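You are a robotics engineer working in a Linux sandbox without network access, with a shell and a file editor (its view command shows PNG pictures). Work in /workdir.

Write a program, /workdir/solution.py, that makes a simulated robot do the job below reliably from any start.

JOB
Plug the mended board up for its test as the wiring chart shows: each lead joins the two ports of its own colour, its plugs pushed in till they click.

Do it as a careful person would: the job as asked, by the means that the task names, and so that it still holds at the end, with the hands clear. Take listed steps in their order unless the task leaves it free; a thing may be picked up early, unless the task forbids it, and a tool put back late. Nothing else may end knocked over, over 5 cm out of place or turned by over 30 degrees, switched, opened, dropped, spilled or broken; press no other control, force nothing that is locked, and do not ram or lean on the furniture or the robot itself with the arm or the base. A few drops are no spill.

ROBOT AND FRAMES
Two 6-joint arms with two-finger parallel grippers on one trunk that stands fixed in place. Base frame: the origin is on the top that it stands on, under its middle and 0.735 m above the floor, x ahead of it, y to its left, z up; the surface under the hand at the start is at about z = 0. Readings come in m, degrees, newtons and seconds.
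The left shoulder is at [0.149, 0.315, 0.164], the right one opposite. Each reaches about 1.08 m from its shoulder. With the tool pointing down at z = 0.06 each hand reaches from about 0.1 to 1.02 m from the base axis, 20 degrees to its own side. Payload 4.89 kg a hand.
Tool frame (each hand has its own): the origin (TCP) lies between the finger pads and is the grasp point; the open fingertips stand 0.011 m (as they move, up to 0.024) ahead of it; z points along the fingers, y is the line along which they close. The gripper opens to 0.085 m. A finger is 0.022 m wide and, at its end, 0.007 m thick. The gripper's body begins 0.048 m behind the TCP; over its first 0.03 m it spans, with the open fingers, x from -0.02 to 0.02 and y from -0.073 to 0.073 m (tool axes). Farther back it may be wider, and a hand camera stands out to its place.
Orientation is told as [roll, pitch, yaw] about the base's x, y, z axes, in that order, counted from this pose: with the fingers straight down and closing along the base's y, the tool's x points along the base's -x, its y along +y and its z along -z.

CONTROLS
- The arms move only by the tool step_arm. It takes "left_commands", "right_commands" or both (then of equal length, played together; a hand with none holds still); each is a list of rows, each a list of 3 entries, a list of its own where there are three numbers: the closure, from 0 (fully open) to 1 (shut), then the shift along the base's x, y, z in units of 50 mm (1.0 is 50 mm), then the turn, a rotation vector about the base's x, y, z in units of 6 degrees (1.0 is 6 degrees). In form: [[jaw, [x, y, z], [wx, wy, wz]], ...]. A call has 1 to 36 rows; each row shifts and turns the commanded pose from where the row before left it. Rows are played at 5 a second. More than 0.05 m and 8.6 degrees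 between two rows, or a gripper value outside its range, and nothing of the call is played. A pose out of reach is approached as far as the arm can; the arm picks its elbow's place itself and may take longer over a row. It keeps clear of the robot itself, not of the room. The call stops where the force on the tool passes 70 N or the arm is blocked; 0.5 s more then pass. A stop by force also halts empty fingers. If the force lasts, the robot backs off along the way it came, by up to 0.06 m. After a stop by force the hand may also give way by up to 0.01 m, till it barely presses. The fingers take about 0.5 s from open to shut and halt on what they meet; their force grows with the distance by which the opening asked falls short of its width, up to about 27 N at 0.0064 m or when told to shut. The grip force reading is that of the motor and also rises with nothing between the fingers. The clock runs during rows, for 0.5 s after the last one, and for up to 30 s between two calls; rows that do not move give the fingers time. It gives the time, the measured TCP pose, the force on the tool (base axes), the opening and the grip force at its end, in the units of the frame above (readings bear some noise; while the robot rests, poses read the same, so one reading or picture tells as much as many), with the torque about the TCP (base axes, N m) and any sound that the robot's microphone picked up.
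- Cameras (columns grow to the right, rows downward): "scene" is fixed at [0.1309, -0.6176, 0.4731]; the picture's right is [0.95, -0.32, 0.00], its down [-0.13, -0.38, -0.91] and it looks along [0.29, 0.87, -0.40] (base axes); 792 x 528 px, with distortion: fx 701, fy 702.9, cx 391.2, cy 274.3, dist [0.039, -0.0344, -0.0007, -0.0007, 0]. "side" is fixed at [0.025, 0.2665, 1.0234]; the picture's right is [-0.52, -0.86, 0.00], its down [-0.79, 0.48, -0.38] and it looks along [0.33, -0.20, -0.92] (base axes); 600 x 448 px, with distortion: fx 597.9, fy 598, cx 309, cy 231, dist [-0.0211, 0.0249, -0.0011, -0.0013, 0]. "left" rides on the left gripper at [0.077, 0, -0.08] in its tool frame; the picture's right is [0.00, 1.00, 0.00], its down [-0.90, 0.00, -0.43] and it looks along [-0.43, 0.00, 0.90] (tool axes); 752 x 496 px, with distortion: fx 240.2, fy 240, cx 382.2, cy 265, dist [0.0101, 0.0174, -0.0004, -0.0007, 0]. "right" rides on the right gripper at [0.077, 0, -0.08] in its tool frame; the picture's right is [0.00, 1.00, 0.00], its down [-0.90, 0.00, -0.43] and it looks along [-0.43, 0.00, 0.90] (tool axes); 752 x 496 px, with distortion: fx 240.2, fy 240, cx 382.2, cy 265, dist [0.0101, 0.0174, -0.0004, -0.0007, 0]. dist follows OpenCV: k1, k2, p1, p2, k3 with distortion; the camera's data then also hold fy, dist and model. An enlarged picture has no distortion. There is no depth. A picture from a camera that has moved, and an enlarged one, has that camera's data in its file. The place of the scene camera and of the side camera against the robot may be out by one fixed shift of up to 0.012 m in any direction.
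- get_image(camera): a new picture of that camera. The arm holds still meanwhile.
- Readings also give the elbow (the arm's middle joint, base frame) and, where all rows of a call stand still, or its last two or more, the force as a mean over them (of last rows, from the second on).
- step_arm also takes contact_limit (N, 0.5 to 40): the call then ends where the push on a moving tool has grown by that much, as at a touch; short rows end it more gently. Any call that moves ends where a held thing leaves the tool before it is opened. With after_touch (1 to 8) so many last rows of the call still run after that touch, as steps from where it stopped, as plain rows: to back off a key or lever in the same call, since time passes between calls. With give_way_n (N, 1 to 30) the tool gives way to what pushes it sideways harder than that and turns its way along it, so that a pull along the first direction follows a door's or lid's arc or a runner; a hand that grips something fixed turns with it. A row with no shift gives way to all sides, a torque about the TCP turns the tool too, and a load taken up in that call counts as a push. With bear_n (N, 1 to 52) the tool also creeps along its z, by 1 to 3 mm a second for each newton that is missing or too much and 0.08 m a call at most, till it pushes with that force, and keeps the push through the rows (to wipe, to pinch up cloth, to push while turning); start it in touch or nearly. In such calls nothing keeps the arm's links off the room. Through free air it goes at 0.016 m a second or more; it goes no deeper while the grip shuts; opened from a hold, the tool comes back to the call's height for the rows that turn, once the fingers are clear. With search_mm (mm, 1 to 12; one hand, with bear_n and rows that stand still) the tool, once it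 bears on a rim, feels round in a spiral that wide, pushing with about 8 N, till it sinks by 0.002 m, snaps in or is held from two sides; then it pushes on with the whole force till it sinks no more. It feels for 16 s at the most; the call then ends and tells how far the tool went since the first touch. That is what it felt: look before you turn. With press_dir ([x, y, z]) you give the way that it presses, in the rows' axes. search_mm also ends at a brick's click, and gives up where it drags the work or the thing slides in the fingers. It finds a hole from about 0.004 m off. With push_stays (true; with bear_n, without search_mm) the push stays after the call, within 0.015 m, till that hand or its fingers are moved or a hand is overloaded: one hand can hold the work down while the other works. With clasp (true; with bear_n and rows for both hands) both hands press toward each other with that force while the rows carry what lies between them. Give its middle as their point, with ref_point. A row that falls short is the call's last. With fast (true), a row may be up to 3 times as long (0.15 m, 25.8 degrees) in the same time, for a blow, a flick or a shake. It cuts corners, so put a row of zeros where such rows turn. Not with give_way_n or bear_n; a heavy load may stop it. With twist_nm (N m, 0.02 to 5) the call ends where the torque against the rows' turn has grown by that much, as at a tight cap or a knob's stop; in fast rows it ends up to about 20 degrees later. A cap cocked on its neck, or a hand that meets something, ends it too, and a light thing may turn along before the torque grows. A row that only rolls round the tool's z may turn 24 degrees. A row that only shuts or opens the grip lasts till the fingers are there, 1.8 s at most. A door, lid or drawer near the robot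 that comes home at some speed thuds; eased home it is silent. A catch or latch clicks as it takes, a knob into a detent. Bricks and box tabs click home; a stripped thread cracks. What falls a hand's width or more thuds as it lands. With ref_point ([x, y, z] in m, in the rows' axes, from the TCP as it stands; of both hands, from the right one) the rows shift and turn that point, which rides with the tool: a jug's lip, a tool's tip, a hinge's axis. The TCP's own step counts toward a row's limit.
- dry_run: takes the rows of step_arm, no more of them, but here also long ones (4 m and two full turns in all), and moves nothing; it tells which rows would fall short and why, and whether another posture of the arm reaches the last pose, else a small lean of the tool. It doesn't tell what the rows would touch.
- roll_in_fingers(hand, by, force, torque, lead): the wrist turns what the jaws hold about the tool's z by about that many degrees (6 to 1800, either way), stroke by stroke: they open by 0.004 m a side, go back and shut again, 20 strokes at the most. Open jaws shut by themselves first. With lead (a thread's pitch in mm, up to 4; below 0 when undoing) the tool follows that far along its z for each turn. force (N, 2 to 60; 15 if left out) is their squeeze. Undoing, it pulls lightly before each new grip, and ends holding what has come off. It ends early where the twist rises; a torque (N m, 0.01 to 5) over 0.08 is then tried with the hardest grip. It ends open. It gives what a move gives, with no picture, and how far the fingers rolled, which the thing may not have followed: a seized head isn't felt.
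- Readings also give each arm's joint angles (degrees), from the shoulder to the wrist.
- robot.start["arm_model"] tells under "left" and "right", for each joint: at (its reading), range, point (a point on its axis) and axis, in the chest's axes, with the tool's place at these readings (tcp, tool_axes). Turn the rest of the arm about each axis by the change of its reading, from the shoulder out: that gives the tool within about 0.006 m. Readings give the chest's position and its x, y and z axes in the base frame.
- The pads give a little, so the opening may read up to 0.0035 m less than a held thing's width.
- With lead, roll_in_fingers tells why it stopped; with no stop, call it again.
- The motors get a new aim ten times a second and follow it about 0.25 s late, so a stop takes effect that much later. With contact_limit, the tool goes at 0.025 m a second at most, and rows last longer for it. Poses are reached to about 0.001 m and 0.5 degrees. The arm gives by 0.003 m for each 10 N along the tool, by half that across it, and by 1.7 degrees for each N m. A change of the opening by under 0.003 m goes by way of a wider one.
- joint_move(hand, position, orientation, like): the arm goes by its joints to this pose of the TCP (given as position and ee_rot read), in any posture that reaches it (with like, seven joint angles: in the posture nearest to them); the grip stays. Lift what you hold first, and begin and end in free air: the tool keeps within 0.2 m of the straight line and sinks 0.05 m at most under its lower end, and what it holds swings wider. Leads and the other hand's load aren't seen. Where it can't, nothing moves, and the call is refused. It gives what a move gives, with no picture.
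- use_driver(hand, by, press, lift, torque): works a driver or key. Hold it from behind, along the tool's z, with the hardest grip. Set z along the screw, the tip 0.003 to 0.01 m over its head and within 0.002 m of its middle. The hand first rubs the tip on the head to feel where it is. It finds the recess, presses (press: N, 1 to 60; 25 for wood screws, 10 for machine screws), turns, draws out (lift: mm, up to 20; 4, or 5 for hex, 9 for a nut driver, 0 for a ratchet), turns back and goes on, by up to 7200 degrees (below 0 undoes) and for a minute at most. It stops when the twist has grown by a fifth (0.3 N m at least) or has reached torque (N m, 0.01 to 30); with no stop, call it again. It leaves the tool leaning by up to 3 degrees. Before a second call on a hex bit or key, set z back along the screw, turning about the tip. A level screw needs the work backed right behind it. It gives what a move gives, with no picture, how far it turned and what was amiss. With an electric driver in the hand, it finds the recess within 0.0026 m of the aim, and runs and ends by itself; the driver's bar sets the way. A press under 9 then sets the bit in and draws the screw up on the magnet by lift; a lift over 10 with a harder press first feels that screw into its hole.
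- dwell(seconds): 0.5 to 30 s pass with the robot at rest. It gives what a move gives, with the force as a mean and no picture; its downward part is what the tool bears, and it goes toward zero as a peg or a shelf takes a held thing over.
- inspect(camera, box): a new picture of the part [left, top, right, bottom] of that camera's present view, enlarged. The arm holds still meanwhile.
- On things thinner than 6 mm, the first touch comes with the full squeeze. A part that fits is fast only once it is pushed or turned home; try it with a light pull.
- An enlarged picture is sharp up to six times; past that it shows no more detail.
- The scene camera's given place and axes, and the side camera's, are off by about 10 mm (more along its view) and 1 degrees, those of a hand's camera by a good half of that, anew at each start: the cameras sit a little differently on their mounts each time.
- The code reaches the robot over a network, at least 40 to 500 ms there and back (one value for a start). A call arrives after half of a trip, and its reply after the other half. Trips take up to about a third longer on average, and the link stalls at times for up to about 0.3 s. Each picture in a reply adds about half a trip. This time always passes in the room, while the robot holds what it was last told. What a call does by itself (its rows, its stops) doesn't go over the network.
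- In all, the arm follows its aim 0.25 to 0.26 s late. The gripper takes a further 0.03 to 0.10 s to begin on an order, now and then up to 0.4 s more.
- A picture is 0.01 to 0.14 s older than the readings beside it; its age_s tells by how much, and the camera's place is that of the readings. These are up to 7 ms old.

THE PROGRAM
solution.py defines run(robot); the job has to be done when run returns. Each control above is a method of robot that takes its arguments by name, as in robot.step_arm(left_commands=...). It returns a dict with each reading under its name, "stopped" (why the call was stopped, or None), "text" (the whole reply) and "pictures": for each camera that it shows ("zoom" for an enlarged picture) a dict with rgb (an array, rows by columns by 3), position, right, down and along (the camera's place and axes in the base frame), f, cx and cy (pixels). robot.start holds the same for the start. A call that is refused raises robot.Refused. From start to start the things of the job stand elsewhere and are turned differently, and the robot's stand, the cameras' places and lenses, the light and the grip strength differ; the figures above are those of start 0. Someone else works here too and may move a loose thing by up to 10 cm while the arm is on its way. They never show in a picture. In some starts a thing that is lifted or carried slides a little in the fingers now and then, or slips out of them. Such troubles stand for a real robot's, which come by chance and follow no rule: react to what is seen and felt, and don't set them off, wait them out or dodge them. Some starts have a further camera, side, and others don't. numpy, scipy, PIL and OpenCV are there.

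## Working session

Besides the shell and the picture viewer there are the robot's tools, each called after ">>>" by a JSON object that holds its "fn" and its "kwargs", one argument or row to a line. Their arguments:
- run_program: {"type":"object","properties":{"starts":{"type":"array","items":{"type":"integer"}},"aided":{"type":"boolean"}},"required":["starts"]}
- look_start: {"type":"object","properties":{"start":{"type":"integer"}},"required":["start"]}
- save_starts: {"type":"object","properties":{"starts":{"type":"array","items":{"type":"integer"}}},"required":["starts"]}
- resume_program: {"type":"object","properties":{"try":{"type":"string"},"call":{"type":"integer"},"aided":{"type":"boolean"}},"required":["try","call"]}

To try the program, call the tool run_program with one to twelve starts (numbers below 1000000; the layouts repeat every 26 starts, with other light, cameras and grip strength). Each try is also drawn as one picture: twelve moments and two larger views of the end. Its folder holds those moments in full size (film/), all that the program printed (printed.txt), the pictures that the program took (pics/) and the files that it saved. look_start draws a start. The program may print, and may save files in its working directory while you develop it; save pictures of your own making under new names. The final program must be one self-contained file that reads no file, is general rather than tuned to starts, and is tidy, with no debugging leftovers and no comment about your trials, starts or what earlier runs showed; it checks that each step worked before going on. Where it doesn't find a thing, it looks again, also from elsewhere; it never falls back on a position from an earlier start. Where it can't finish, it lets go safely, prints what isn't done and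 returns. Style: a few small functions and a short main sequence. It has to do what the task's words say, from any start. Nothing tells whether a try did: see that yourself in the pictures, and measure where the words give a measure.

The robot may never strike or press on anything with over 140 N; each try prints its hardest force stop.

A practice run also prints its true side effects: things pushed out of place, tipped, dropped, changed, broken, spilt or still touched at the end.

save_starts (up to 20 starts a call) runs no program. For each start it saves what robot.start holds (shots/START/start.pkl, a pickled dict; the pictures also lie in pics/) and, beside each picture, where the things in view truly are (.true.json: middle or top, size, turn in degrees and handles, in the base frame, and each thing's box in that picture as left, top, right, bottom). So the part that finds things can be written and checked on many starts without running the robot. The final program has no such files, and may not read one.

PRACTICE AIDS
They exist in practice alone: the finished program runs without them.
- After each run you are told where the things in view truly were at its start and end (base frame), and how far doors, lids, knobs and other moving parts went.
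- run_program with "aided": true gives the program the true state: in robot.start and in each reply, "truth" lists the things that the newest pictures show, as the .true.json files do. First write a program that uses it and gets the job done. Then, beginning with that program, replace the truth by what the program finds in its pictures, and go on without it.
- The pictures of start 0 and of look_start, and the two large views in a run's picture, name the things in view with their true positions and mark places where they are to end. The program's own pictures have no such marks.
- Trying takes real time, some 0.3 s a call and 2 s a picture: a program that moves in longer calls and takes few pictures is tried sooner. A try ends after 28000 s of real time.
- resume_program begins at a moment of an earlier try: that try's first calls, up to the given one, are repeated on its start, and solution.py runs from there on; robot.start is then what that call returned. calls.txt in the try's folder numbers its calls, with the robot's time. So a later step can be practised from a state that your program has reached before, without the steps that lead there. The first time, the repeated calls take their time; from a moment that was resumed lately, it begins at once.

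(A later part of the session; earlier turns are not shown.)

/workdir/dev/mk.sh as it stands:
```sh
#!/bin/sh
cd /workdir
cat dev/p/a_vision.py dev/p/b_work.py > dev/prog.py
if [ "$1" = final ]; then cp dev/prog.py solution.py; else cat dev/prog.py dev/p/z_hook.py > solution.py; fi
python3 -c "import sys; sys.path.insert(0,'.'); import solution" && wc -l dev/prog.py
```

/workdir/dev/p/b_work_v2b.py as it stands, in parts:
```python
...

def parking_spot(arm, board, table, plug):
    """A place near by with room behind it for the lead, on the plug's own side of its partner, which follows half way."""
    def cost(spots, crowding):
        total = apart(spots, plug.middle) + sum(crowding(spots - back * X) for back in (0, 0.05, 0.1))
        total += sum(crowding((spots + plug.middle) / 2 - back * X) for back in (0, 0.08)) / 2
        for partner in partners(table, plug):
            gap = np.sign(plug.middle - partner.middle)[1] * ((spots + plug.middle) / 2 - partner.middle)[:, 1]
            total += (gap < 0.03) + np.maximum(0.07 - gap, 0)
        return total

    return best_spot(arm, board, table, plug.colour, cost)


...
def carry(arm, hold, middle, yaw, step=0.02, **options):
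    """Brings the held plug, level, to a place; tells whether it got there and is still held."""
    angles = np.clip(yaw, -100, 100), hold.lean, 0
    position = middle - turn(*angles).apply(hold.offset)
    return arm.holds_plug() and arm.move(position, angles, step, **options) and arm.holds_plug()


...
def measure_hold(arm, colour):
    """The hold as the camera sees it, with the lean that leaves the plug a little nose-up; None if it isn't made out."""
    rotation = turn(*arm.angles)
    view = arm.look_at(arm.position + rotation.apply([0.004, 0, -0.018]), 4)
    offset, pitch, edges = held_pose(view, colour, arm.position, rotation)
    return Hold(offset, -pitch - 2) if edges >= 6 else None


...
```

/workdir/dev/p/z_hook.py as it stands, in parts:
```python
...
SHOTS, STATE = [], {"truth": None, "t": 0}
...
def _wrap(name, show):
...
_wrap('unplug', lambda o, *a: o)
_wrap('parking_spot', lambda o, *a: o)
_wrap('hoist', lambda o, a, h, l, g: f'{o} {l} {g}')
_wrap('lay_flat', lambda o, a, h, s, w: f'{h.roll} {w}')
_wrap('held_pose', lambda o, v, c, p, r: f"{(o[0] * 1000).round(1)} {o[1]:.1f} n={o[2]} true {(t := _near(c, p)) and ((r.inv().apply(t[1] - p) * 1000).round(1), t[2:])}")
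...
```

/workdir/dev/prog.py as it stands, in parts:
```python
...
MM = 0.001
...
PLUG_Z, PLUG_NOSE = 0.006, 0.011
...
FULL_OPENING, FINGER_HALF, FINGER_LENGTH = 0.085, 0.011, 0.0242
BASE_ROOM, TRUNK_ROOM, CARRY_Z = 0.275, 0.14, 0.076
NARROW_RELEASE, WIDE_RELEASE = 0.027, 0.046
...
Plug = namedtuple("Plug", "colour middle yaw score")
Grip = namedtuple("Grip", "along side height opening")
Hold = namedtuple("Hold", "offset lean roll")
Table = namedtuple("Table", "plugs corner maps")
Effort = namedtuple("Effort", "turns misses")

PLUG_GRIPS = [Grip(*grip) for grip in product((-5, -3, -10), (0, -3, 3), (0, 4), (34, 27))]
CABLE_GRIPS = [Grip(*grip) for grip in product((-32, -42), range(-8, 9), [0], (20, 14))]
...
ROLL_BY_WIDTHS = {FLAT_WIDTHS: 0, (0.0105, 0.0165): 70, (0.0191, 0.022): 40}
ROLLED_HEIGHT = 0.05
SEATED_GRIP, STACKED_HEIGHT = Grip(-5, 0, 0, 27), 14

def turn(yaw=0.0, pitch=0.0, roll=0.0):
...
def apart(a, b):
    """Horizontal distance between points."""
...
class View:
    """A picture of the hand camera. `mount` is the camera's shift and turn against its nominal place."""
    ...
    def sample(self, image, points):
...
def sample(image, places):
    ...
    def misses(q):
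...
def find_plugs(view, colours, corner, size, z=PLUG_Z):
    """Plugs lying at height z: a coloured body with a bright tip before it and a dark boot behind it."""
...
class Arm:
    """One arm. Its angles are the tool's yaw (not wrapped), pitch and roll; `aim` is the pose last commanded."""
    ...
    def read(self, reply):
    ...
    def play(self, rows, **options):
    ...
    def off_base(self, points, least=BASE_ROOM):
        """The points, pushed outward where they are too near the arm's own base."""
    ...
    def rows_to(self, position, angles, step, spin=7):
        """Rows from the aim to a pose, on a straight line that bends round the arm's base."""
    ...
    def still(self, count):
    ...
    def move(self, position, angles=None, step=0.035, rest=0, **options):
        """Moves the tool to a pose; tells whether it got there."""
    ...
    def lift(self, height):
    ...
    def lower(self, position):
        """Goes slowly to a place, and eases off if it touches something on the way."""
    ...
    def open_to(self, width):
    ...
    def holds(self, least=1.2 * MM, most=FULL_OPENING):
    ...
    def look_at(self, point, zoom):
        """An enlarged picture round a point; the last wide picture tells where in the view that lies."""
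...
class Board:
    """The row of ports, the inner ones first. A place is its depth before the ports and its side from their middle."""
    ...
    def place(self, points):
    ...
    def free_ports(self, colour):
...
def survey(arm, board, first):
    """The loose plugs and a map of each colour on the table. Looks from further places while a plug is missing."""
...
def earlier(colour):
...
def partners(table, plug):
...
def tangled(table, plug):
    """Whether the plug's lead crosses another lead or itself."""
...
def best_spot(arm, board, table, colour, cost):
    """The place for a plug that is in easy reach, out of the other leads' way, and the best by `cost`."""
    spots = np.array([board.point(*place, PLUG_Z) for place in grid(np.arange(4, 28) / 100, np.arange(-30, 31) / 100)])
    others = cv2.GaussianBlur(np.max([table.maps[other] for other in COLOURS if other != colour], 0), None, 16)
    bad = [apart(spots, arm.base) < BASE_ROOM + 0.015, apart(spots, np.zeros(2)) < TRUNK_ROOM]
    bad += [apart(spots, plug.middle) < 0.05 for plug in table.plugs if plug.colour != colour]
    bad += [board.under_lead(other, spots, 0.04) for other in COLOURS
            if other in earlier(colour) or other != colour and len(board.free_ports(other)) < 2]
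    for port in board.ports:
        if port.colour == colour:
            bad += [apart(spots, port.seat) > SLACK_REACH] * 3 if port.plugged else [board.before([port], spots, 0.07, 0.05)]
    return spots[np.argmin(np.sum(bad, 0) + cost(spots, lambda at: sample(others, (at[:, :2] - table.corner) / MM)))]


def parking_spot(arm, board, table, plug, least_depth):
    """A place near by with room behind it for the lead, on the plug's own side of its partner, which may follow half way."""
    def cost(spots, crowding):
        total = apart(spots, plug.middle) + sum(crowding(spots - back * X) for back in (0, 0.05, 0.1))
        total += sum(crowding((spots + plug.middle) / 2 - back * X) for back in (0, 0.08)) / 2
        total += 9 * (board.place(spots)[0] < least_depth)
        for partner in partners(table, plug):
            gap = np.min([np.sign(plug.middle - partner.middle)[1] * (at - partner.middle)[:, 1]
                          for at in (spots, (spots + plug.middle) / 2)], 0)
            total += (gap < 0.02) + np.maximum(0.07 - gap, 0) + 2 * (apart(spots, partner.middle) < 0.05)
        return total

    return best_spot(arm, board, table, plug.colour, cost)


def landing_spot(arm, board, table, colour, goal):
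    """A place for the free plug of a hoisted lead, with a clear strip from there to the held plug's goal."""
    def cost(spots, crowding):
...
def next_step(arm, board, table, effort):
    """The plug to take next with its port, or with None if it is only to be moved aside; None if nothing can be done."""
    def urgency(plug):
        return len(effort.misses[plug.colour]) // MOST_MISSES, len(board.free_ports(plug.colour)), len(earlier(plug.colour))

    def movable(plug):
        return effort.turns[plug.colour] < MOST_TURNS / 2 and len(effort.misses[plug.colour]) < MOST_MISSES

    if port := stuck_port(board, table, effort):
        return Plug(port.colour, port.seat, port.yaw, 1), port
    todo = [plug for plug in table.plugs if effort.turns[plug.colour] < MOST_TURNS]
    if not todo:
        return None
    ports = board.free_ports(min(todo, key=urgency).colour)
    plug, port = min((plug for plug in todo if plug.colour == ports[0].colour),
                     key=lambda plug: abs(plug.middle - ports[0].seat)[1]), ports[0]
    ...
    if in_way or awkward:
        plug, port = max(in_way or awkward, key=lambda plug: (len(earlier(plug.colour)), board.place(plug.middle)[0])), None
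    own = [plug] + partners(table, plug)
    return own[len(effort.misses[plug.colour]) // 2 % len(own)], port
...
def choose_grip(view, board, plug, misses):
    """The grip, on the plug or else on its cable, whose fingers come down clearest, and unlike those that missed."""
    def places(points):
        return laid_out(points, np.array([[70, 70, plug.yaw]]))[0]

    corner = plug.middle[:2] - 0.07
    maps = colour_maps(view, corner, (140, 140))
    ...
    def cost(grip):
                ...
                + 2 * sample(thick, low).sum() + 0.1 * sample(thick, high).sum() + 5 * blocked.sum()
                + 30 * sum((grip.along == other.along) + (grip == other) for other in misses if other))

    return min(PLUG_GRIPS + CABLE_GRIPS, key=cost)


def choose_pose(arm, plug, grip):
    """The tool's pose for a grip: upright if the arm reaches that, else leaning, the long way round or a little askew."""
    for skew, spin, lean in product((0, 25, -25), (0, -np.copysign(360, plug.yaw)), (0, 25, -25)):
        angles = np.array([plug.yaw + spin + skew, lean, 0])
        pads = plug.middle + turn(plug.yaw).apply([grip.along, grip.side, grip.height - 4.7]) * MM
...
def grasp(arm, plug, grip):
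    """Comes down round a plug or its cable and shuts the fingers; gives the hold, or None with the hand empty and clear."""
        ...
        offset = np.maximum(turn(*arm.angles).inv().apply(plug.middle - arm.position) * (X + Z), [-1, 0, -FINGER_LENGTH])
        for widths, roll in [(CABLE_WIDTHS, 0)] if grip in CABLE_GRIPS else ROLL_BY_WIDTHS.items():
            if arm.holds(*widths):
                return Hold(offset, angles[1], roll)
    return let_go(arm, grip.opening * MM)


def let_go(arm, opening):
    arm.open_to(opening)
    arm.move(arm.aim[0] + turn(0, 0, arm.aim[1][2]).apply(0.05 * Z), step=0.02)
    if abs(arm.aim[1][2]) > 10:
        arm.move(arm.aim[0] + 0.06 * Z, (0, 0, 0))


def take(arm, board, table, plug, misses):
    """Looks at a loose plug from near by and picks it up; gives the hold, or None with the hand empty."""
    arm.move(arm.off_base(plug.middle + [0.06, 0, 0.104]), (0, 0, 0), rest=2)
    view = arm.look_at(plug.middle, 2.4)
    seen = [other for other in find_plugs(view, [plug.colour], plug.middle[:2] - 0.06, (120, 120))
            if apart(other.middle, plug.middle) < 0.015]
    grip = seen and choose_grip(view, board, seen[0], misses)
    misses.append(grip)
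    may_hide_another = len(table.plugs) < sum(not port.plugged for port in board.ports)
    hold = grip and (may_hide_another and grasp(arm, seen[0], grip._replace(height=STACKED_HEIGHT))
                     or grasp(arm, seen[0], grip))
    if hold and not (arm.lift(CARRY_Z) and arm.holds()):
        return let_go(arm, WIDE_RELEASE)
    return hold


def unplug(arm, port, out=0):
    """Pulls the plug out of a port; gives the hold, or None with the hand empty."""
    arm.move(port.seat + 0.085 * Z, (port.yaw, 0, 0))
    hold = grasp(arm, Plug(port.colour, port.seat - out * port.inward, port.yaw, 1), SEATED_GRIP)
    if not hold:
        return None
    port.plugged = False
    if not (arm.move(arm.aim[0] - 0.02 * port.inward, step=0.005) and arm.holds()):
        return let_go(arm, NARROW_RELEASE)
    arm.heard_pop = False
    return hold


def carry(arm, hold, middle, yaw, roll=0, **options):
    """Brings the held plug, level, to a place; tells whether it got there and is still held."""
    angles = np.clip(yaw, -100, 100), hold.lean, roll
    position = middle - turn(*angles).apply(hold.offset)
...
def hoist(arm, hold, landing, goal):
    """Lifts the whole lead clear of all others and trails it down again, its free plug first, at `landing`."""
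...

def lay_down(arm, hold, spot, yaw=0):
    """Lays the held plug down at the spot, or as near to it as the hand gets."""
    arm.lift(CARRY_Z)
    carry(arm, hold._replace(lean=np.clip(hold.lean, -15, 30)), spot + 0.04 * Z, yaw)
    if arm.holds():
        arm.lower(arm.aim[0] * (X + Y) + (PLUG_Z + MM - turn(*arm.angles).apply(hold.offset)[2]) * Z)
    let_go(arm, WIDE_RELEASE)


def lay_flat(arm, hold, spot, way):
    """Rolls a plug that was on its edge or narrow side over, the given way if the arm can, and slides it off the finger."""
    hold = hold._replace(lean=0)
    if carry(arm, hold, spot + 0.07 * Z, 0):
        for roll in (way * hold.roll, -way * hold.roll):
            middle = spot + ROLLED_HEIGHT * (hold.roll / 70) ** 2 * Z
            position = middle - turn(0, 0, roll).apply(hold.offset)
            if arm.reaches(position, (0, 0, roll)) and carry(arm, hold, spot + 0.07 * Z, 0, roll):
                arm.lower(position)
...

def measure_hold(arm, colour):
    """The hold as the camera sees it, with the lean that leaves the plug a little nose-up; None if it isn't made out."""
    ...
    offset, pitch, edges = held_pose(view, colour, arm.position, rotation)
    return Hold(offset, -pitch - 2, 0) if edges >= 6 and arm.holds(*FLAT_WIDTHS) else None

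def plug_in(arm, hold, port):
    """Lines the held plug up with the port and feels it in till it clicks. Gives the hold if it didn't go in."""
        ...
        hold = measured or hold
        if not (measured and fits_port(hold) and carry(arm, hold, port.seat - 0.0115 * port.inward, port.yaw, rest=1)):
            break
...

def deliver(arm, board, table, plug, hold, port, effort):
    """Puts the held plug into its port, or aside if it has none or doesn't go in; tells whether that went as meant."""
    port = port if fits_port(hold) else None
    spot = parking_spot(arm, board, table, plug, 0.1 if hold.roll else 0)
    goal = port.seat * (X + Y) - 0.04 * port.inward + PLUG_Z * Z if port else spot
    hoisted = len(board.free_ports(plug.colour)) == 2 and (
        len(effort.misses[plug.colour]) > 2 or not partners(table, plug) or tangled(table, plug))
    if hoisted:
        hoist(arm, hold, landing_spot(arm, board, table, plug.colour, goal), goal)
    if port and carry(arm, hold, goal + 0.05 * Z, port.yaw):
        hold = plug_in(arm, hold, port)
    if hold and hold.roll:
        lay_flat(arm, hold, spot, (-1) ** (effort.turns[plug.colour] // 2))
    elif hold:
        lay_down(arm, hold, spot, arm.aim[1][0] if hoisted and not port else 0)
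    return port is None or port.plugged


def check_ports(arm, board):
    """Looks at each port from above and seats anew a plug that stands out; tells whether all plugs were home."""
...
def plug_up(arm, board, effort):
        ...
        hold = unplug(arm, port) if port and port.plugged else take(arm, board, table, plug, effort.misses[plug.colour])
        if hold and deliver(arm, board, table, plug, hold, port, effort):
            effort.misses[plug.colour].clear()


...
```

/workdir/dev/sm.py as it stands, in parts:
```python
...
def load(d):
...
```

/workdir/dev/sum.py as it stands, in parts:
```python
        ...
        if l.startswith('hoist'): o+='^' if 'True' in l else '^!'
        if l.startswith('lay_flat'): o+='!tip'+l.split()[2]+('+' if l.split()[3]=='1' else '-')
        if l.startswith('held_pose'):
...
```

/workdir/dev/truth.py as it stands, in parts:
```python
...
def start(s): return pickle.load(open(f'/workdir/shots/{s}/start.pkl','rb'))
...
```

>>> {"fn": "run_program", "kwargs": {
  "starts": [12,4],
  "aided": true
}}

```text
start 12: the program ran to its end; ended at 263 s after 162 calls; force stops 0; side effects: none; picture: runs/027_start12/film.png
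truly, at the start (base frame, m): blue lead middle [0.25, 0.039, 0.003]; blue plug middle [0.342, 0.082, 0.006], turned -80.0 degrees; blue plug middle [0.351, 0.031, 0.006], turned -80.0 degrees; green lead middle [0.253, 0.339, 0.003]; green plug middle [0.35, 0.365, 0.006], turned -90.0 degrees; green plug middle [0.35, 0.313, 0.006], turned -90.0 degrees; yellow lead middle [0.245, -0.044, 0.003]; yellow plug middle [0.345, -0.053, 0.006], turned -110.0 degrees; yellow plug middle [0.327, -0.102, 0.006], turned -110.0 degrees; red lead middle [0.256, 0.154, 0.003]; red plug middle [0.334, 0.22, 0.006], turned -65.0 degrees; red plug middle [0.356, 0.173, 0.006], turned -65.0 degrees; wiring chart middle [0.589, 0.16, 0.133], turned -90.0 degrees; red scrap tray middle [0.32, 0.595, 0.014], turned -90.0 degrees; new copper stator middle [0.41, 0.715, 0.019], turned -90.0 degrees; burnt stator middle [0.235, 0.715, 0.019], turned -90.0 degrees
truly, at the end (base frame, m): blue lead middle [0.25, 0.039, 0.003]; blue plug middle [0.342, 0.082, 0.006], turned -80.0 degrees; blue plug middle [0.351, 0.031, 0.006], turned -80.0 degrees; green lead middle [0.253, 0.339, 0.003]; green plug middle [0.35, 0.365, 0.006], turned -90.0 degrees; green plug middle [0.35, 0.313, 0.006], turned -90.0 degrees; yellow lead middle [0.236, -0.071, 0.003]; yellow plug middle [0.343, -0.057, 0.006], turned -92.0 degrees; yellow plug middle [0.321, -0.121, 0.006], turned -102.0 degrees; red lead middle [0.256, 0.154, 0.003]; red plug middle [0.334, 0.219, 0.006], turned -65.0 degrees; red plug middle [0.356, 0.173, 0.006], turned -65.0 degrees; blue relay middle [0.325, -0.25, 0.014], turned -90.0 degrees; round buzzer middle [0.27, -0.25, 0.011], turned -90.0 degrees; blue parts carrier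 middle [0.27, -0.285, 0.005], turned -90.0 degrees; white block capacitor middle [0.325, -0.32, 0.018], turned -90.0 degrees

start 4: the program ran to its end; ended at 259 s after 161 calls; force stops 0; side effects: none; picture: runs/027_start4/film.png
truly, at the start (base frame, m): blue lead middle [0.268, 0.199, 0.003]; blue plug middle [0.369, 0.209, 0.006], turned -99.0 degrees; blue plug middle [0.36, 0.157, 0.006], turned -99.0 degrees; green lead middle [0.262, 0.368, 0.003]; green plug middle [0.334, 0.443, 0.006], turned -60.0 degrees; green plug middle [0.366, 0.378, 0.007], turned -68.0 degrees; yellow lead middle [0.263, -0.04, 0.003]; yellow plug middle [0.352, 0.008, 0.006], turned -77.0 degrees; yellow plug middle [0.364, -0.043, 0.006], turned -77.0 degrees; red lead middle [0.272, 0.359, 0.006]; red plug middle [0.365, 0.304, 0.006], turned -128.0 degrees; red plug middle [0.313, 0.271, 0.006], turned -137.0 degrees; wiring chart middle [0.6, 0.166, 0.133], turned -90.0 degrees; new copper stator middle [0.41, 0.715, 0.019], turned -90.0 degrees; red scrap tray middle [0.32, 0.595, 0.014], turned -90.0 degrees; blower motor leaflet middle [0.584, 0.88, 0.133], turned -90.0 degrees
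truly, at the end (base frame, m): blue lead middle [0.268, 0.199, 0.003]; blue plug middle [0.369, 0.209, 0.006], turned -99.0 degrees; blue plug middle [0.36, 0.157, 0.006], turned -99.0 degrees; green lead middle [0.259, 0.373, 0.003]; green plug middle [0.334, 0.443, 0.006], turned -61.0 degrees; green plug middle [0.364, 0.378, 0.007], turned -72.0 degrees; yellow lead middle [0.218, -0.031, 0.003]; yellow plug middle [0.318, 0.001, 0.006], turned -84.0 degrees; yellow plug middle [0.313, -0.058, 0.006], turned -90.0 degrees; red lead middle [0.271, 0.365, 0.006]; red plug middle [0.364, 0.305, 0.006], turned -129.0 degrees; red plug middle [0.306, 0.28, 0.006], turned -135.0 degrees; blue relay middle [0.325, -0.25, 0.014], turned -90.0 degrees; round buzzer middle [0.27, -0.25, 0.011], turned -90.0 degrees; blue parts carrier middle [0.27, -0.285, 0.005], turned -90.0 degrees; white block capacitor middle [0.325, -0.32, 0.018], turned -90.0 degrees
```

```bash
cd /workdir && for d in runs/027*; do grep -E "TRUE| l 23 |Trace|Error" $d/log.txt | cut -c1-130; done
```

```text
TRUE tipped ('y', [0.316, -0.132, 0.006], -18.0, 90) seen y(0.317,-0.132,-18|1.26)
    mv 79.5 l 23 [ 0.3233 -0.1113  0.0358] [-17.4, -0.2, 0.0] 0.0 [-1.2, -2.2, 3.4]
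TRUE rolled 0.024 ('y', [0.322, -0.117, 0.006], -13.0, 90) seen y(0.322,-0.117,-12|1.26)
TRUE tipped ('y', [0.319, -0.125, 0.006], -14.0, 90) seen y(0.319,-0.125,-12|1.26)
    mv 114.6 l 23 [ 0.3147 -0.1471  0.0359] [-11.8, -0.1, 0.1] 0.0001 [1.2, 1.6, 5.1]
TRUE rolled -0.024 ('y', [0.317, -0.141, 0.006], -19.0, 90) seen y(0.318,-0.140,-19|1.24)
TRUE tipped ('y', [0.309, -0.159, 0.006], -26.0, 90) seen y(0.310,-0.160,-26|1.28)
    mv 151.8 l 23 [ 0.3198 -0.1399  0.0357] [-26.1, -0.1, 0.1] 0.0 [-1.0, 0.5, 3.6] hardest press of base, trunk or arm so far: 73
TRUE rolled 0.024 ('y', [0.317, -0.143, 0.006], -23.0, 90) seen y(0.318,-0.143,-22|1.25)
TRUE tipped ('y', [0.312, -0.161, 0.006], -26.0, 90) seen y(0.312,-0.161,-27|1.29)
    mv 189.5 l 23 [ 0.3021 -0.1809  0.0358] [-26.9, -0.2, 0.0] 0.0002 [0.6, 0.4, 3.8] hardest press of base, trunk or arm so far: 
TRUE rolled -0.024 ('y', [0.309, -0.168, 0.006], -28.0, 90) seen y(0.309,-0.168,-28|1.25)
TRUE tipped ('y', [0.315, -0.119, 0.006], -8.0, 90) seen y(0.316,-0.119,-6|1.27)
    mv 225.1 l 23 [ 0.3184 -0.0998  0.036 ] [-6.4, 0.2, 0.1] 0.0 [-0.8, 0.9, 3.9] hardest press of base, trunk or arm so far: 73 N
TRUE rolled 0.02 ('y', [0.319, -0.105, 0.006], -3.0, 90) seen y(0.319,-0.105,-2|1.25)
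TRUE tipped ('y', [0.317, -0.128, 0.006], -15.0, 90) seen y(0.318,-0.128,-14|1.26)
    mv 259.7 l 23 [ 0.3252 -0.1016  0.0298] [-14.1, 0.2, 0.0] 0.0 [-0.6, 2.2, 4.9] hardest press of base, trunk or arm so far: 73 
TRUE rolled 0.028 ('y', [0.321, -0.121, 0.006], -12.0, 90) seen y(0.321,-0.120,-12|1.27)
TRUE tipped ('y', [0.316, -0.063, 0.006], -14.0, 90) seen y(0.318,-0.064,-14|1.24)
    mv 78.2 l 23 [ 0.3242 -0.0426  0.0359] [-13.5, 0.2, -0.2] 0.0002 [-0.5, -1.0, 3.2]
TRUE rolled 0.024 ('y', [0.321, -0.049, 0.006], -8.0, 90) seen y(0.322,-0.049,-8|1.27)
TRUE tipped ('y', [0.313, -0.07, 0.006], -11.0, 90) seen y(0.314,-0.070,-10|1.26)
    mv 112.0 l 23 [ 0.3116 -0.0926  0.0359] [-10.6, 0.0, 0.2] 0.0 [-0.6, 2.7, 5.7]
TRUE rolled -0.024 ('y', [0.311, -0.086, 0.006], -16.0, 90) seen y(0.312,-0.086,-16|1.26)
TRUE tipped ('y', [0.303, -0.096, 0.006], -21.0, 90) seen y(0.304,-0.097,-22|1.30)
    mv 148.7 l 23 [ 0.312  -0.0755  0.0358] [-21.8, -0.2, -0.2] 0.0003 [-0.3, -0.3, 5.1]
TRUE rolled 0.024 ('y', [0.31, -0.081, 0.006], -16.0, 90) seen y(0.310,-0.081,-16|1.26)
TRUE tipped ('y', [0.304, -0.099, 0.006], -17.0, 90) seen y(0.305,-0.100,-18|1.30)
    mv 186.6 l 23 [ 0.2979 -0.1206  0.0358] [-17.2, 0.0, 0.1] 0.0 [-1.3, 1.3, 3.7] hardest press of base, trunk or arm so far: 99 
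TRUE rolled -0.024 ('y', [0.301, -0.111, 0.006], -23.0, 90) seen y(0.302,-0.112,-24|1.25)
TRUE tipped ('y', [0.31, -0.065, 0.006], -4.0, 90) seen y(0.311,-0.065,-2|1.24)
    mv 221.4 l 23 [ 0.3118 -0.0465  0.0359] [-2.4, 0.2, -0.1] 0.0 [-0.2, -0.4, 3.7] hardest press of base, trunk or arm so far: 99
TRUE rolled 0.02 ('y', [0.312, -0.052, 0.006], 0.0, 90) seen y(0.313,-0.052,0|1.26)
TRUE tipped ('y', [0.31, -0.068, 0.006], -3.0, 90) seen y(0.311,-0.068,-2|1.25)
    mv 256.1 l 23 [ 0.3119 -0.04    0.0342] [-2.6, -0.2, -0.1] 0.0002 [-0.8, 0.7, 2.9] hardest press of base, trunk or arm so far:
TRUE rolled 0.028 ('y', [0.313, -0.058, 0.006], 0.0, 90) seen y(0.314,-0.059,0|1.28)
```

```bash
cd /workdir && for d in runs/0*; do [ -f $d/log.txt ] && grep -H -m1 -B1 "hardest press" $d/log.txt | cut -c1-250; done; grep -h "hardest" runs/*/printed.txt | head -3
```

```text
runs/027_start12/log.txt-    mv 133.1 l 11 [ 0.2939 -0.1159  0.0805] [0.1, -0.2, -70.1] 0.0179 [0.3, -0.1, -0.5]
runs/027_start12/log.txt:    mv 135.5 l 7 [ 0.2925 -0.112   0.0868] [0.1, -0.6, -70.2] 0.0179 [0.4, -0.3, -0.8] the left forearm leant on something, up to 75 N hardest press of base, trunk or arm so far: 73 N stops so far: 1 stopped in row 5 (left ha
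runs/027_start4/log.txt-    mv 167.7 l 11 [ 0.2942 -0.0587  0.0817] [-0.1, -0.1, -70.2] 0.018 [0.6, 0.2, 0.9]
runs/027_start4/log.txt:    mv 170.7 l 7 [ 0.2924 -0.0547  0.0775] [0.0, -0.3, -70.1] 0.018 [0.5, 0.8, 0.5] the left forearm leant on something, up to 102 N hardest press of base, trunk or arm so far: 99 N stops so far: 1 stopped in row 7 (left hand)
159.5 left move [ 0.3526 -0.096   0.0254] None -> [0.3545, -0.0976, 0.0337] [0.2, -0.9, -55.6] F [0.5, 0.5, 6.2] M [0.03, -0.02, -0.04] w 0.0218 1.0 stopped in row 1 (left hand): the force on the tool passed its limit a ['stops so far: 1, the hardest at 70 N']
167.9 left move [0.3878 0.0198 0.0605] None -> [0.3793, 0.0205, 0.058] [-0.1, 0.7, -0.3] F [-1.2, -0.1, 0.1] M [-0.02, -0.01, 0.01] w 0.0 20.1 stopped in row 13 (left hand): the force on the tool changed by as muc ['stops so far: 1, the hardest at 70 N']
```

```bash
cd /workdir && cp dev/p/b_work.py dev/p/b_work_v4.py && python3 - <<'EOF'
p='dev/p/b_work.py'; s=open(p).read()
def rep(a,b):
    global s
    assert s.count(a)==1,(a,s.count(a)); s=s.replace(a,b)
def cut(a,b,new):
    global s
    i=s.index(a); j=s.index(b,i); s=s[:i]+new+s[j:]

rep('''def choose_pose(arm, plug, grip):
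    """The tool's pose for a grip: upright if the arm reaches that, else leaning, the long way round or a little askew."""
    for skew, spin, lean in product((0, 25, -25), (0, -np.copysign(360, plug.yaw)), (0, 25, -25)):
''','''def choose_pose(arm, plug, grip):
    """The tool's pose for a grip if the arm reaches that, else one that leans, turns the long way round or is askew."""
    for skew, spin, lean in product((0, 25, -25), (0, -np.copysign(360, plug.yaw)), (grip.lean, LEAN - grip.lean, -LEAN)):
''')
rep('''        for widths, roll in [(CABLE_WIDTHS, 0)] if grip in CABLE_GRIPS else ROLL_BY_WIDTHS.items():
            if arm.holds(*widths):
                return Hold(offset, angles[1], roll)
''','''        if arm.holds(*(CABLE_WIDTHS if grip.along < -PLUG_NOSE / MM else PLUG_WIDTHS)):
            return Hold(offset, angles[1])
''')
cut("def let_go(","def unplug(",'''def let_go(arm, opening):
    arm.open_to(opening)
    arm.move(arm.aim[0] + 0.05 * Z, step=0.02)


def roll_over(arm, way):
    """Lets go of a plug that stands on its narrow side or edge, and rolls it flat under the shut fingertips."""
    position, (yaw, *_) = arm.aim
    sideways, over = way * turn(yaw).apply(Y), position * (X + Y) + (FINGER_LENGTH + 0.024) * Z
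    let_go(arm, NARROW_RELEASE)
    arm.open_to(0)
    if arm.move(over - 2 * MM * sideways, (yaw, 0, 0), step=0.01):
        arm.play(arm.still(6) + arm.rows_to(over + 0.022 * sideways, arm.aim[1], 2 * MM) + arm.still(6), bear_n=4)
    arm.lift(CARRY_Z)


def take(arm, board, table, plug, misses):
    """Looks at a loose plug from near by and picks it up; gives the hold, or None with the hand empty.

    After a miss it tries otherwise: a leaning grip suits a plug whose cable holds its tail up.
    """
    arm.move(arm.off_base(plug.middle + [0.06, 0, 0.104]), (0, 0, 0), rest=2)
    view = arm.look_at(plug.middle, 2.4)
    seen = [other for other in find_plugs(view, [plug.colour], plug.middle[:2] - 0.06, (120, 120))
            if apart(other.middle, plug.middle) < 0.015]
    grip = seen and choose_grip(view, board, seen[0], misses)
    misses.append(grip)
    may_hide_another = len(table.plugs) < sum(not port.plugged for port in board.ports)
    hold = grip and (may_hide_another and grasp(arm, seen[0], grip._replace(height=STACKED_HEIGHT))
                     or grasp(arm, seen[0], grip))
    if hold and not arm.holds(*FLAT_WIDTHS) and arm.holds(*PLUG_WIDTHS) and len(misses) % 3:
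        return roll_over(arm, (-1) ** len(misses))
    if hold and not (arm.lift(CARRY_Z) and arm.holds()):
        return let_go(arm, WIDE_RELEASE)
    return hold


''')
rep('''def carry(arm, hold, middle, yaw, roll=0, **options):''','''def carry(arm, hold, middle, yaw, **options):''')
rep("angles = np.clip(yaw, -100, 100), hold.lean, roll","angles = np.clip(yaw, -100, 100), hold.lean, 0")
cut("def lay_down(","def measure_hold(",'''def lay_down(arm, hold, spot, yaw=0):
    """Lays the held plug down at the spot, or as near to it as the hand gets."""
    hold = hold._replace(lean=np.clip(hold.lean, 0, LEAN))
    arm.move(np.maximum(arm.aim[0], [-1, -1, CARRY_Z]), (arm.aim[1][0], hold.lean, 0), step=0.02)
    carry(arm, hold, spot + 0.04 * Z, yaw)
    if arm.holds():
        arm.lower(arm.aim[0] * (X + Y) + (PLUG_Z + MM - turn(*arm.angles).apply(hold.offset)[2]) * Z)
    let_go(arm, WIDE_RELEASE)


def fits_port(arm, hold):
    """Whether the plug is held so that it can be pushed home without the fingers meeting the port."""
    edge = turn(0, hold.lean).apply(np.array([[FINGER_HALF, 0, -FINGER_LENGTH], [FINGER_HALF, 0, -0.006]]) - hold.offset)
    return arm.holds(*FLAT_WIDTHS) and -20 < hold.lean < 32 and -0.003 < edge[:, 0].max() < PLUG_NOSE - MM


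''')
rep("return Hold(offset, -pitch - 2, 0) if edges >= 6 and arm.holds(*FLAT_WIDTHS) else None","return Hold(offset, -pitch - 2) if edges >= 6 else None")
rep("measured and fits_port(hold) and carry(arm, hold, port.seat - 0.0115 * port.inward, port.yaw, rest=1)):","measured and fits_port(arm, hold) and carry(arm, hold, port.seat - 0.0115 * port.inward, port.yaw, rest=1)):")
cut("def deliver(","def check_ports(",'''def deliver(arm, board, table, plug, hold, port, effort):
    """Puts the held plug into its port, or aside if it has none or doesn't go in."""
    port = port if fits_port(arm, hold) else None
    spot = parking_spot(arm, board, table, plug).middle
    goal = port.seat * (X + Y) - 0.04 * port.inward + PLUG_Z * Z if port else spot
    hoisted = len(board.free_ports(plug.colour)) == 2 and (
        len(effort.misses[plug.colour]) > 2 or not partners(table, plug) or tangled(table, plug))
    if hoisted:
        hoist(arm, hold, landing_spot(arm, board, table, plug.colour, goal).middle, goal)
    if port and carry(arm, hold, goal + 0.05 * Z, port.yaw):
        hold = plug_in(arm, hold, port)
    if hold:
        lay_down(arm, hold, spot, arm.aim[1][0] if hoisted and not port else 0)


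''')
rep('''        if hold and deliver(arm, board, table, plug, hold, port, effort):
            effort.misses[plug.colour].clear()
''','''        if hold:
            deliver(arm, board, table, plug, hold, port, effort)
            if port is None or port.plugged:
                effort.misses[plug.colour].clear()
''')
rep('''    return spots[np.argmin(np.sum(bad, 0) + cost(spots, lambda at: sample(others, (at[:, :2] - table.corner) / MM)))]
''','''    costs = np.sum(bad, 0) + cost(spots, lambda at: sample(others, (at[:, :2] - table.corner) / MM))
    return Spot(spots[costs.argmin()], costs.min())
''')
rep("def parking_spot(arm, board, table, plug, least_depth):","def parking_spot(arm, board, table, plug):")
rep("        total += 9 * (board.place(spots)[0] < least_depth)\n","")
rep('''    return min(PLUG_GRIPS + CABLE_GRIPS, key=cost)
''','''    return min(GRIPS, key=cost)._replace(lean=LEAN * (len(misses) % 2))
''')
rep("30 * sum((grip.along == other.along) + (grip == other) for other in misses if other))","30 * sum((grip.along == other.along) + (grip[:4] == other[:4]) for other in misses if other))")
rep('''    After a miss it tries otherwise: a leaning grip suits a plug whose cable holds its tail up.
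''','')
rep('''gives the hold, or None with the hand empty.

    """
    arm.move(arm.off_base(plug.middle + [0.06''','''gives the hold, or None with the hand empty."""
    arm.move(arm.off_base(plug.middle + [0.06''')
rep('''    """The grip, on the plug or else on its cable, whose fingers come down clearest, and unlike those that missed."""
''','''    """The grip, on the plug or else on its cable, whose fingers come down clearest, and unlike those that missed.

    After every other miss the grip leans, which suits a plug whose cable holds its tail up.
    """
''')
open(p,'w').write(s)

p='dev/p/a_vision.py'; s=open(p).read()
cut('Grip = namedtuple','Table = namedtuple','''Grip = namedtuple("Grip", "along side height opening lean", defaults=[0])
Hold = namedtuple("Hold", "offset lean")
Spot = namedtuple("Spot", "middle cost")
''')
cut('PLUG_GRIPS = ','SEATED_GRIP','''GRIPS = [Grip(*grip) for grip in [*product((-5, -3, -10), (0, -3, 3), (0, 4), (34, 27)),
                                  *product((-32, -42), range(-8, 9), [0], (20, 14))]]
ALONG_COST, OPENING_COST = {-5: 0, -3: 6, -10: 12, -32: 110, -42: 120}, {34: 0, 27: 7, 20: 0, 14: 10}
CABLE_WIDTHS, PLUG_WIDTHS, FLAT_WIDTHS = (0.0012, 0.0075), (0.0105, 0.022), (0.0165, 0.0191)
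LEAN = 25
''')
open(p,'w').write(s)
p='dev/p/z_hook.py'; s=open(p).read()
rep("_wrap('lay_flat', lambda o, a, h, s, w: f'{h.roll} {w}')","_wrap('roll_over', lambda o, a, w: f'{w}')")
rep("_wrap('parking_spot', lambda o, *a: o)","_wrap('lay_down', lambda o, a, h, s, *y: s)")
open(p,'w').write(s)
p='dev/sum.py'; s=open(p).read()
rep("""if l.startswith('lay_flat'): o+='!tip'+l.split()[2]+('+' if l.split()[3]=='1' else '-')""","""if l.startswith('roll_over'): o+='!roll'+('+' if l.split()[2]=='1' else '-')
        if 'leant' in l: o+='!!LEANT'
        if 'passed its limit' in l: o+='!!FORCE'""")
open(p,'w').write(s)
EOF
dev/mk.sh; cat > dev/t_plan.py <<'EOF'
import sys,pickle,cv2,time,glob; sys.path.insert(0,'/workdir/dev')
from prog import *
from sm import load
class R: start=pickle.load(open('/workdir/shots/1/start.pkl','rb'))
def board_of(d):
    P=sorted(pickle.load(open(d+'/ports.pkl','rb')),key=lambda p:p[1][1])
    return Board([p[0] for p in P],np.array([p[1]+[.021,0,0] for p in P]))
def table_of(d,k=0):
    S=load(d); b=board_of(d); s=[s for s in S if s['tag']=='survey'][k]
    arm=Arm(R,'left'); arm.move=lambda *a,**k:True; arm.look=lambda:View(s,s['mount'])
    return arm,b,survey(arm,b,0),s
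if __name__=='__main__':
  import os
  if not os.path.exists('/tmp/first.pkl'):
    F={}
    for d in sorted(glob.glob('runs/01[78]*')+glob.glob('runs/02[14]*')):
        arm,b,T,s=table_of(d); F[int(d.split('start')[1])%26]=(b,T,s)
    pickle.dump(F,open('/tmp/first.pkl','wb'))
  F=pickle.load(open('/tmp/first.pkl','rb')); arm=Arm(R,'left')
  for k,(b,T,s) in sorted(F.items()):
    plug,port=next_step(arm,b,T,Effort(Counter(),defaultdict(list)))
    f=lambda p:(b.place(p)*100).round().astype(int)
    print(k,len(T.plugs),''.join(sorted({p.colour[0] for p in T.plugs if tangled(T,p)})),plug.colour[0],f(plug.middle),port and 'port','|',*[f"{f(p.middle)}->{f((sp:=parking_spot(arm,b,T,p)).middle)} {sp.cost:.2f}" for p in T.plugs if p.colour=='blue'])
EOF
python3 dev/t_plan.py
```

```text
810 dev/prog.py
0 8  b [  4 -12] None | [  4 -12]->[22 -9] 0.18 [  3 -18]->[ 22 -20] 0.20
2 8  b [6 0] None | [ 6 -5]->[22 -9] 0.17 [6 0]->[10 -2] 1.08
3 8  b [ 2 -6] None | [ 2 -6]->[22 -9] 0.20 [2 0]->[22 -3] 0.32
4 8 gr b [ 3 -1] None | [ 3 -1]->[22 -5] 0.19 [2 4]->[13  3] 1.14
5 8  b [  7 -11] None | [ 7 -6]->[22 -1] 0.16 [  7 -11]->[ 22 -13] 0.16
6 8  b [ 4 -7] None | [ 4 -7]->[22 -2] 0.19 [  2 -11]->[ 22 -16] 0.20
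7 8  b [  4 -16] None | [  2 -11]->[22 -7] 0.21 [  4 -16]->[  9 -30] 0.18
8 8  b [ 8 -4] None | [ 8 -4]->[22 -4] 0.16 [ 8 -9]->[ 22 -13] 0.15
9 8  b [10 -7] None | [10 -7]->[ 22 -10] 0.18 [  9 -12]->[ 22 -16] 0.14
10 8  b [ 3 -7] None | [ 3 -2]->[22 -2] 0.22 [ 3 -7]->[22 -8] 0.21
11 8  b [  6 -14] None | [ 4 -9]->[22 -7] 0.35 [  6 -14]->[  6 -30] 0.16
12 8  b [ 5 -9] None | [ 5 -9]->[22 -8] 0.20 [  4 -14]->[ 22 -15] 0.20
13 8  b [11 -8] None | [10 -3]->[22  0] 0.13 [11 -8]->[ 22 -11] 0.12
14 8 by b [ 12 -10] None | [ 12 -10]->[22 -5] 0.12 [  8 -14]->[ 22 -13] 0.22
15 8  b [ 8 -5] None | [ 8 -5]->[22 -2] 0.15 [ 6 -9]->[ 22 -13] 0.18
16 8 gr b [ 7 -4] None | [6 1]->[22  0] 0.19 [ 7 -4]->[22 -8] 0.16
17 8  b [13 -7] None | [11 -2]->[ 4 20] 0.69 [13 -7]->[ 22 -10] 0.10
18 8  b [ 6 -3] None | [ 6 -3]->[22  0] 0.17 [ 6 -8]->[ 22 -12] 0.17
19 8  b [5 4] None | [5 4]->[ 22 -10] 0.22 [2 8]->[12 30] 0.30
20 8 bgry b [11 -8] None | [11 -8]->[22 -3] 0.12 [  8 -12]->[ 12 -30] 0.19
21 8  b [11 -5] None | [11 -5]->[22 -7] 0.18 [  9 -10]->[ 22 -14] 0.14
22 8  b [  7 -15] None | [  6 -10]->[22 -6] 0.17 [  7 -15]->[ 22 -15] 0.17
23 8  b [ 5 -5] None | [ 5 -5]->[22 -2] 0.19 [ 2 -9]->[ 22 -12] 0.22
24 8  b [ 5 -2] None | [ 5 -2]->[22 -6] 0.17 [4 3]->[ 4 20] 0.59
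25 8 br b [10 -5] None | [10 -5]->[22 -9] 0.14 [9 3]->[ 4 20] 0.37
```

```bash
cd /workdir && python3 - <<'EOF'
p='dev/p/b_work.py'; s=open(p).read()
def rep(a,b):
    global s
    assert s.count(a)==1,(a,s.count(a)); s=s.replace(a,b)
rep('''            total += (gap < 0.02) + np.maximum(0.07 - gap, 0) + 2 * (apart(spots, partner.middle) < 0.05)
''','''            total += (gap < 0.02) + np.maximum(0.07 - gap, 0) + 2 * (apart(spots, partner.middle) < 0.05)
            total += 0.5 * (abs(spots - partner.middle)[:, 1] > 0.13)
''')
rep('''        plug, port = max(in_way or awkward, key=lambda plug: (len(earlier(plug.colour)), board.place(plug.middle)[0])), None
''','''        port, plug = None, min(in_way or awkward, key=lambda plug: (
            -len(earlier(plug.colour)), parking_spot(arm, board, table, plug).cost))
''')
open(p,'w').write(s)
EOF
dev/mk.sh; python3 dev/t_plan.py | grep -E "^(3|7|9|11|20|21|22) "
cat > dev/p/z_stress.py <<'EOF'

_tangled = tangled
def tangled(table, plug):
    import sys
    return sys._getframe(1).f_code.co_name == 'deliver' and STATE.setdefault('h' + plug.colour, []).append(1) is None and len(STATE['h' + plug.colour]) <= (2 if plug.colour == 'blue' else 1) or _tangled(table, plug)
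EOF
cat dev/prog.py dev/p/z_hook.py dev/p/z_stress.py > solution.py
```

```text
812 dev/prog.py
3 8  b [ 2 -6] None | [ 2 -6]->[22 -9] 0.20 [2 0]->[22 -3] 0.32
7 8  b [  2 -11] None | [  2 -11]->[22 -7] 0.21 [  4 -16]->[ 26 -23] 0.40
9 8  b [  9 -12] None | [10 -7]->[ 22 -10] 0.18 [  9 -12]->[ 22 -16] 0.14
11 8  b [  6 -14] None | [ 4 -9]->[22 -7] 0.35 [  6 -14]->[ 24 -22] 0.28
20 8 bgry b [11 -8] None | [11 -8]->[22 -3] 0.12 [  8 -12]->[ 25 -20] 0.32
21 8  b [  9 -10] None | [11 -5]->[22 -7] 0.18 [  9 -10]->[ 22 -14] 0.14
22 8  b [  6 -10] None | [  6 -10]->[22 -6] 0.17 [  7 -15]->[ 22 -15] 0.17
```

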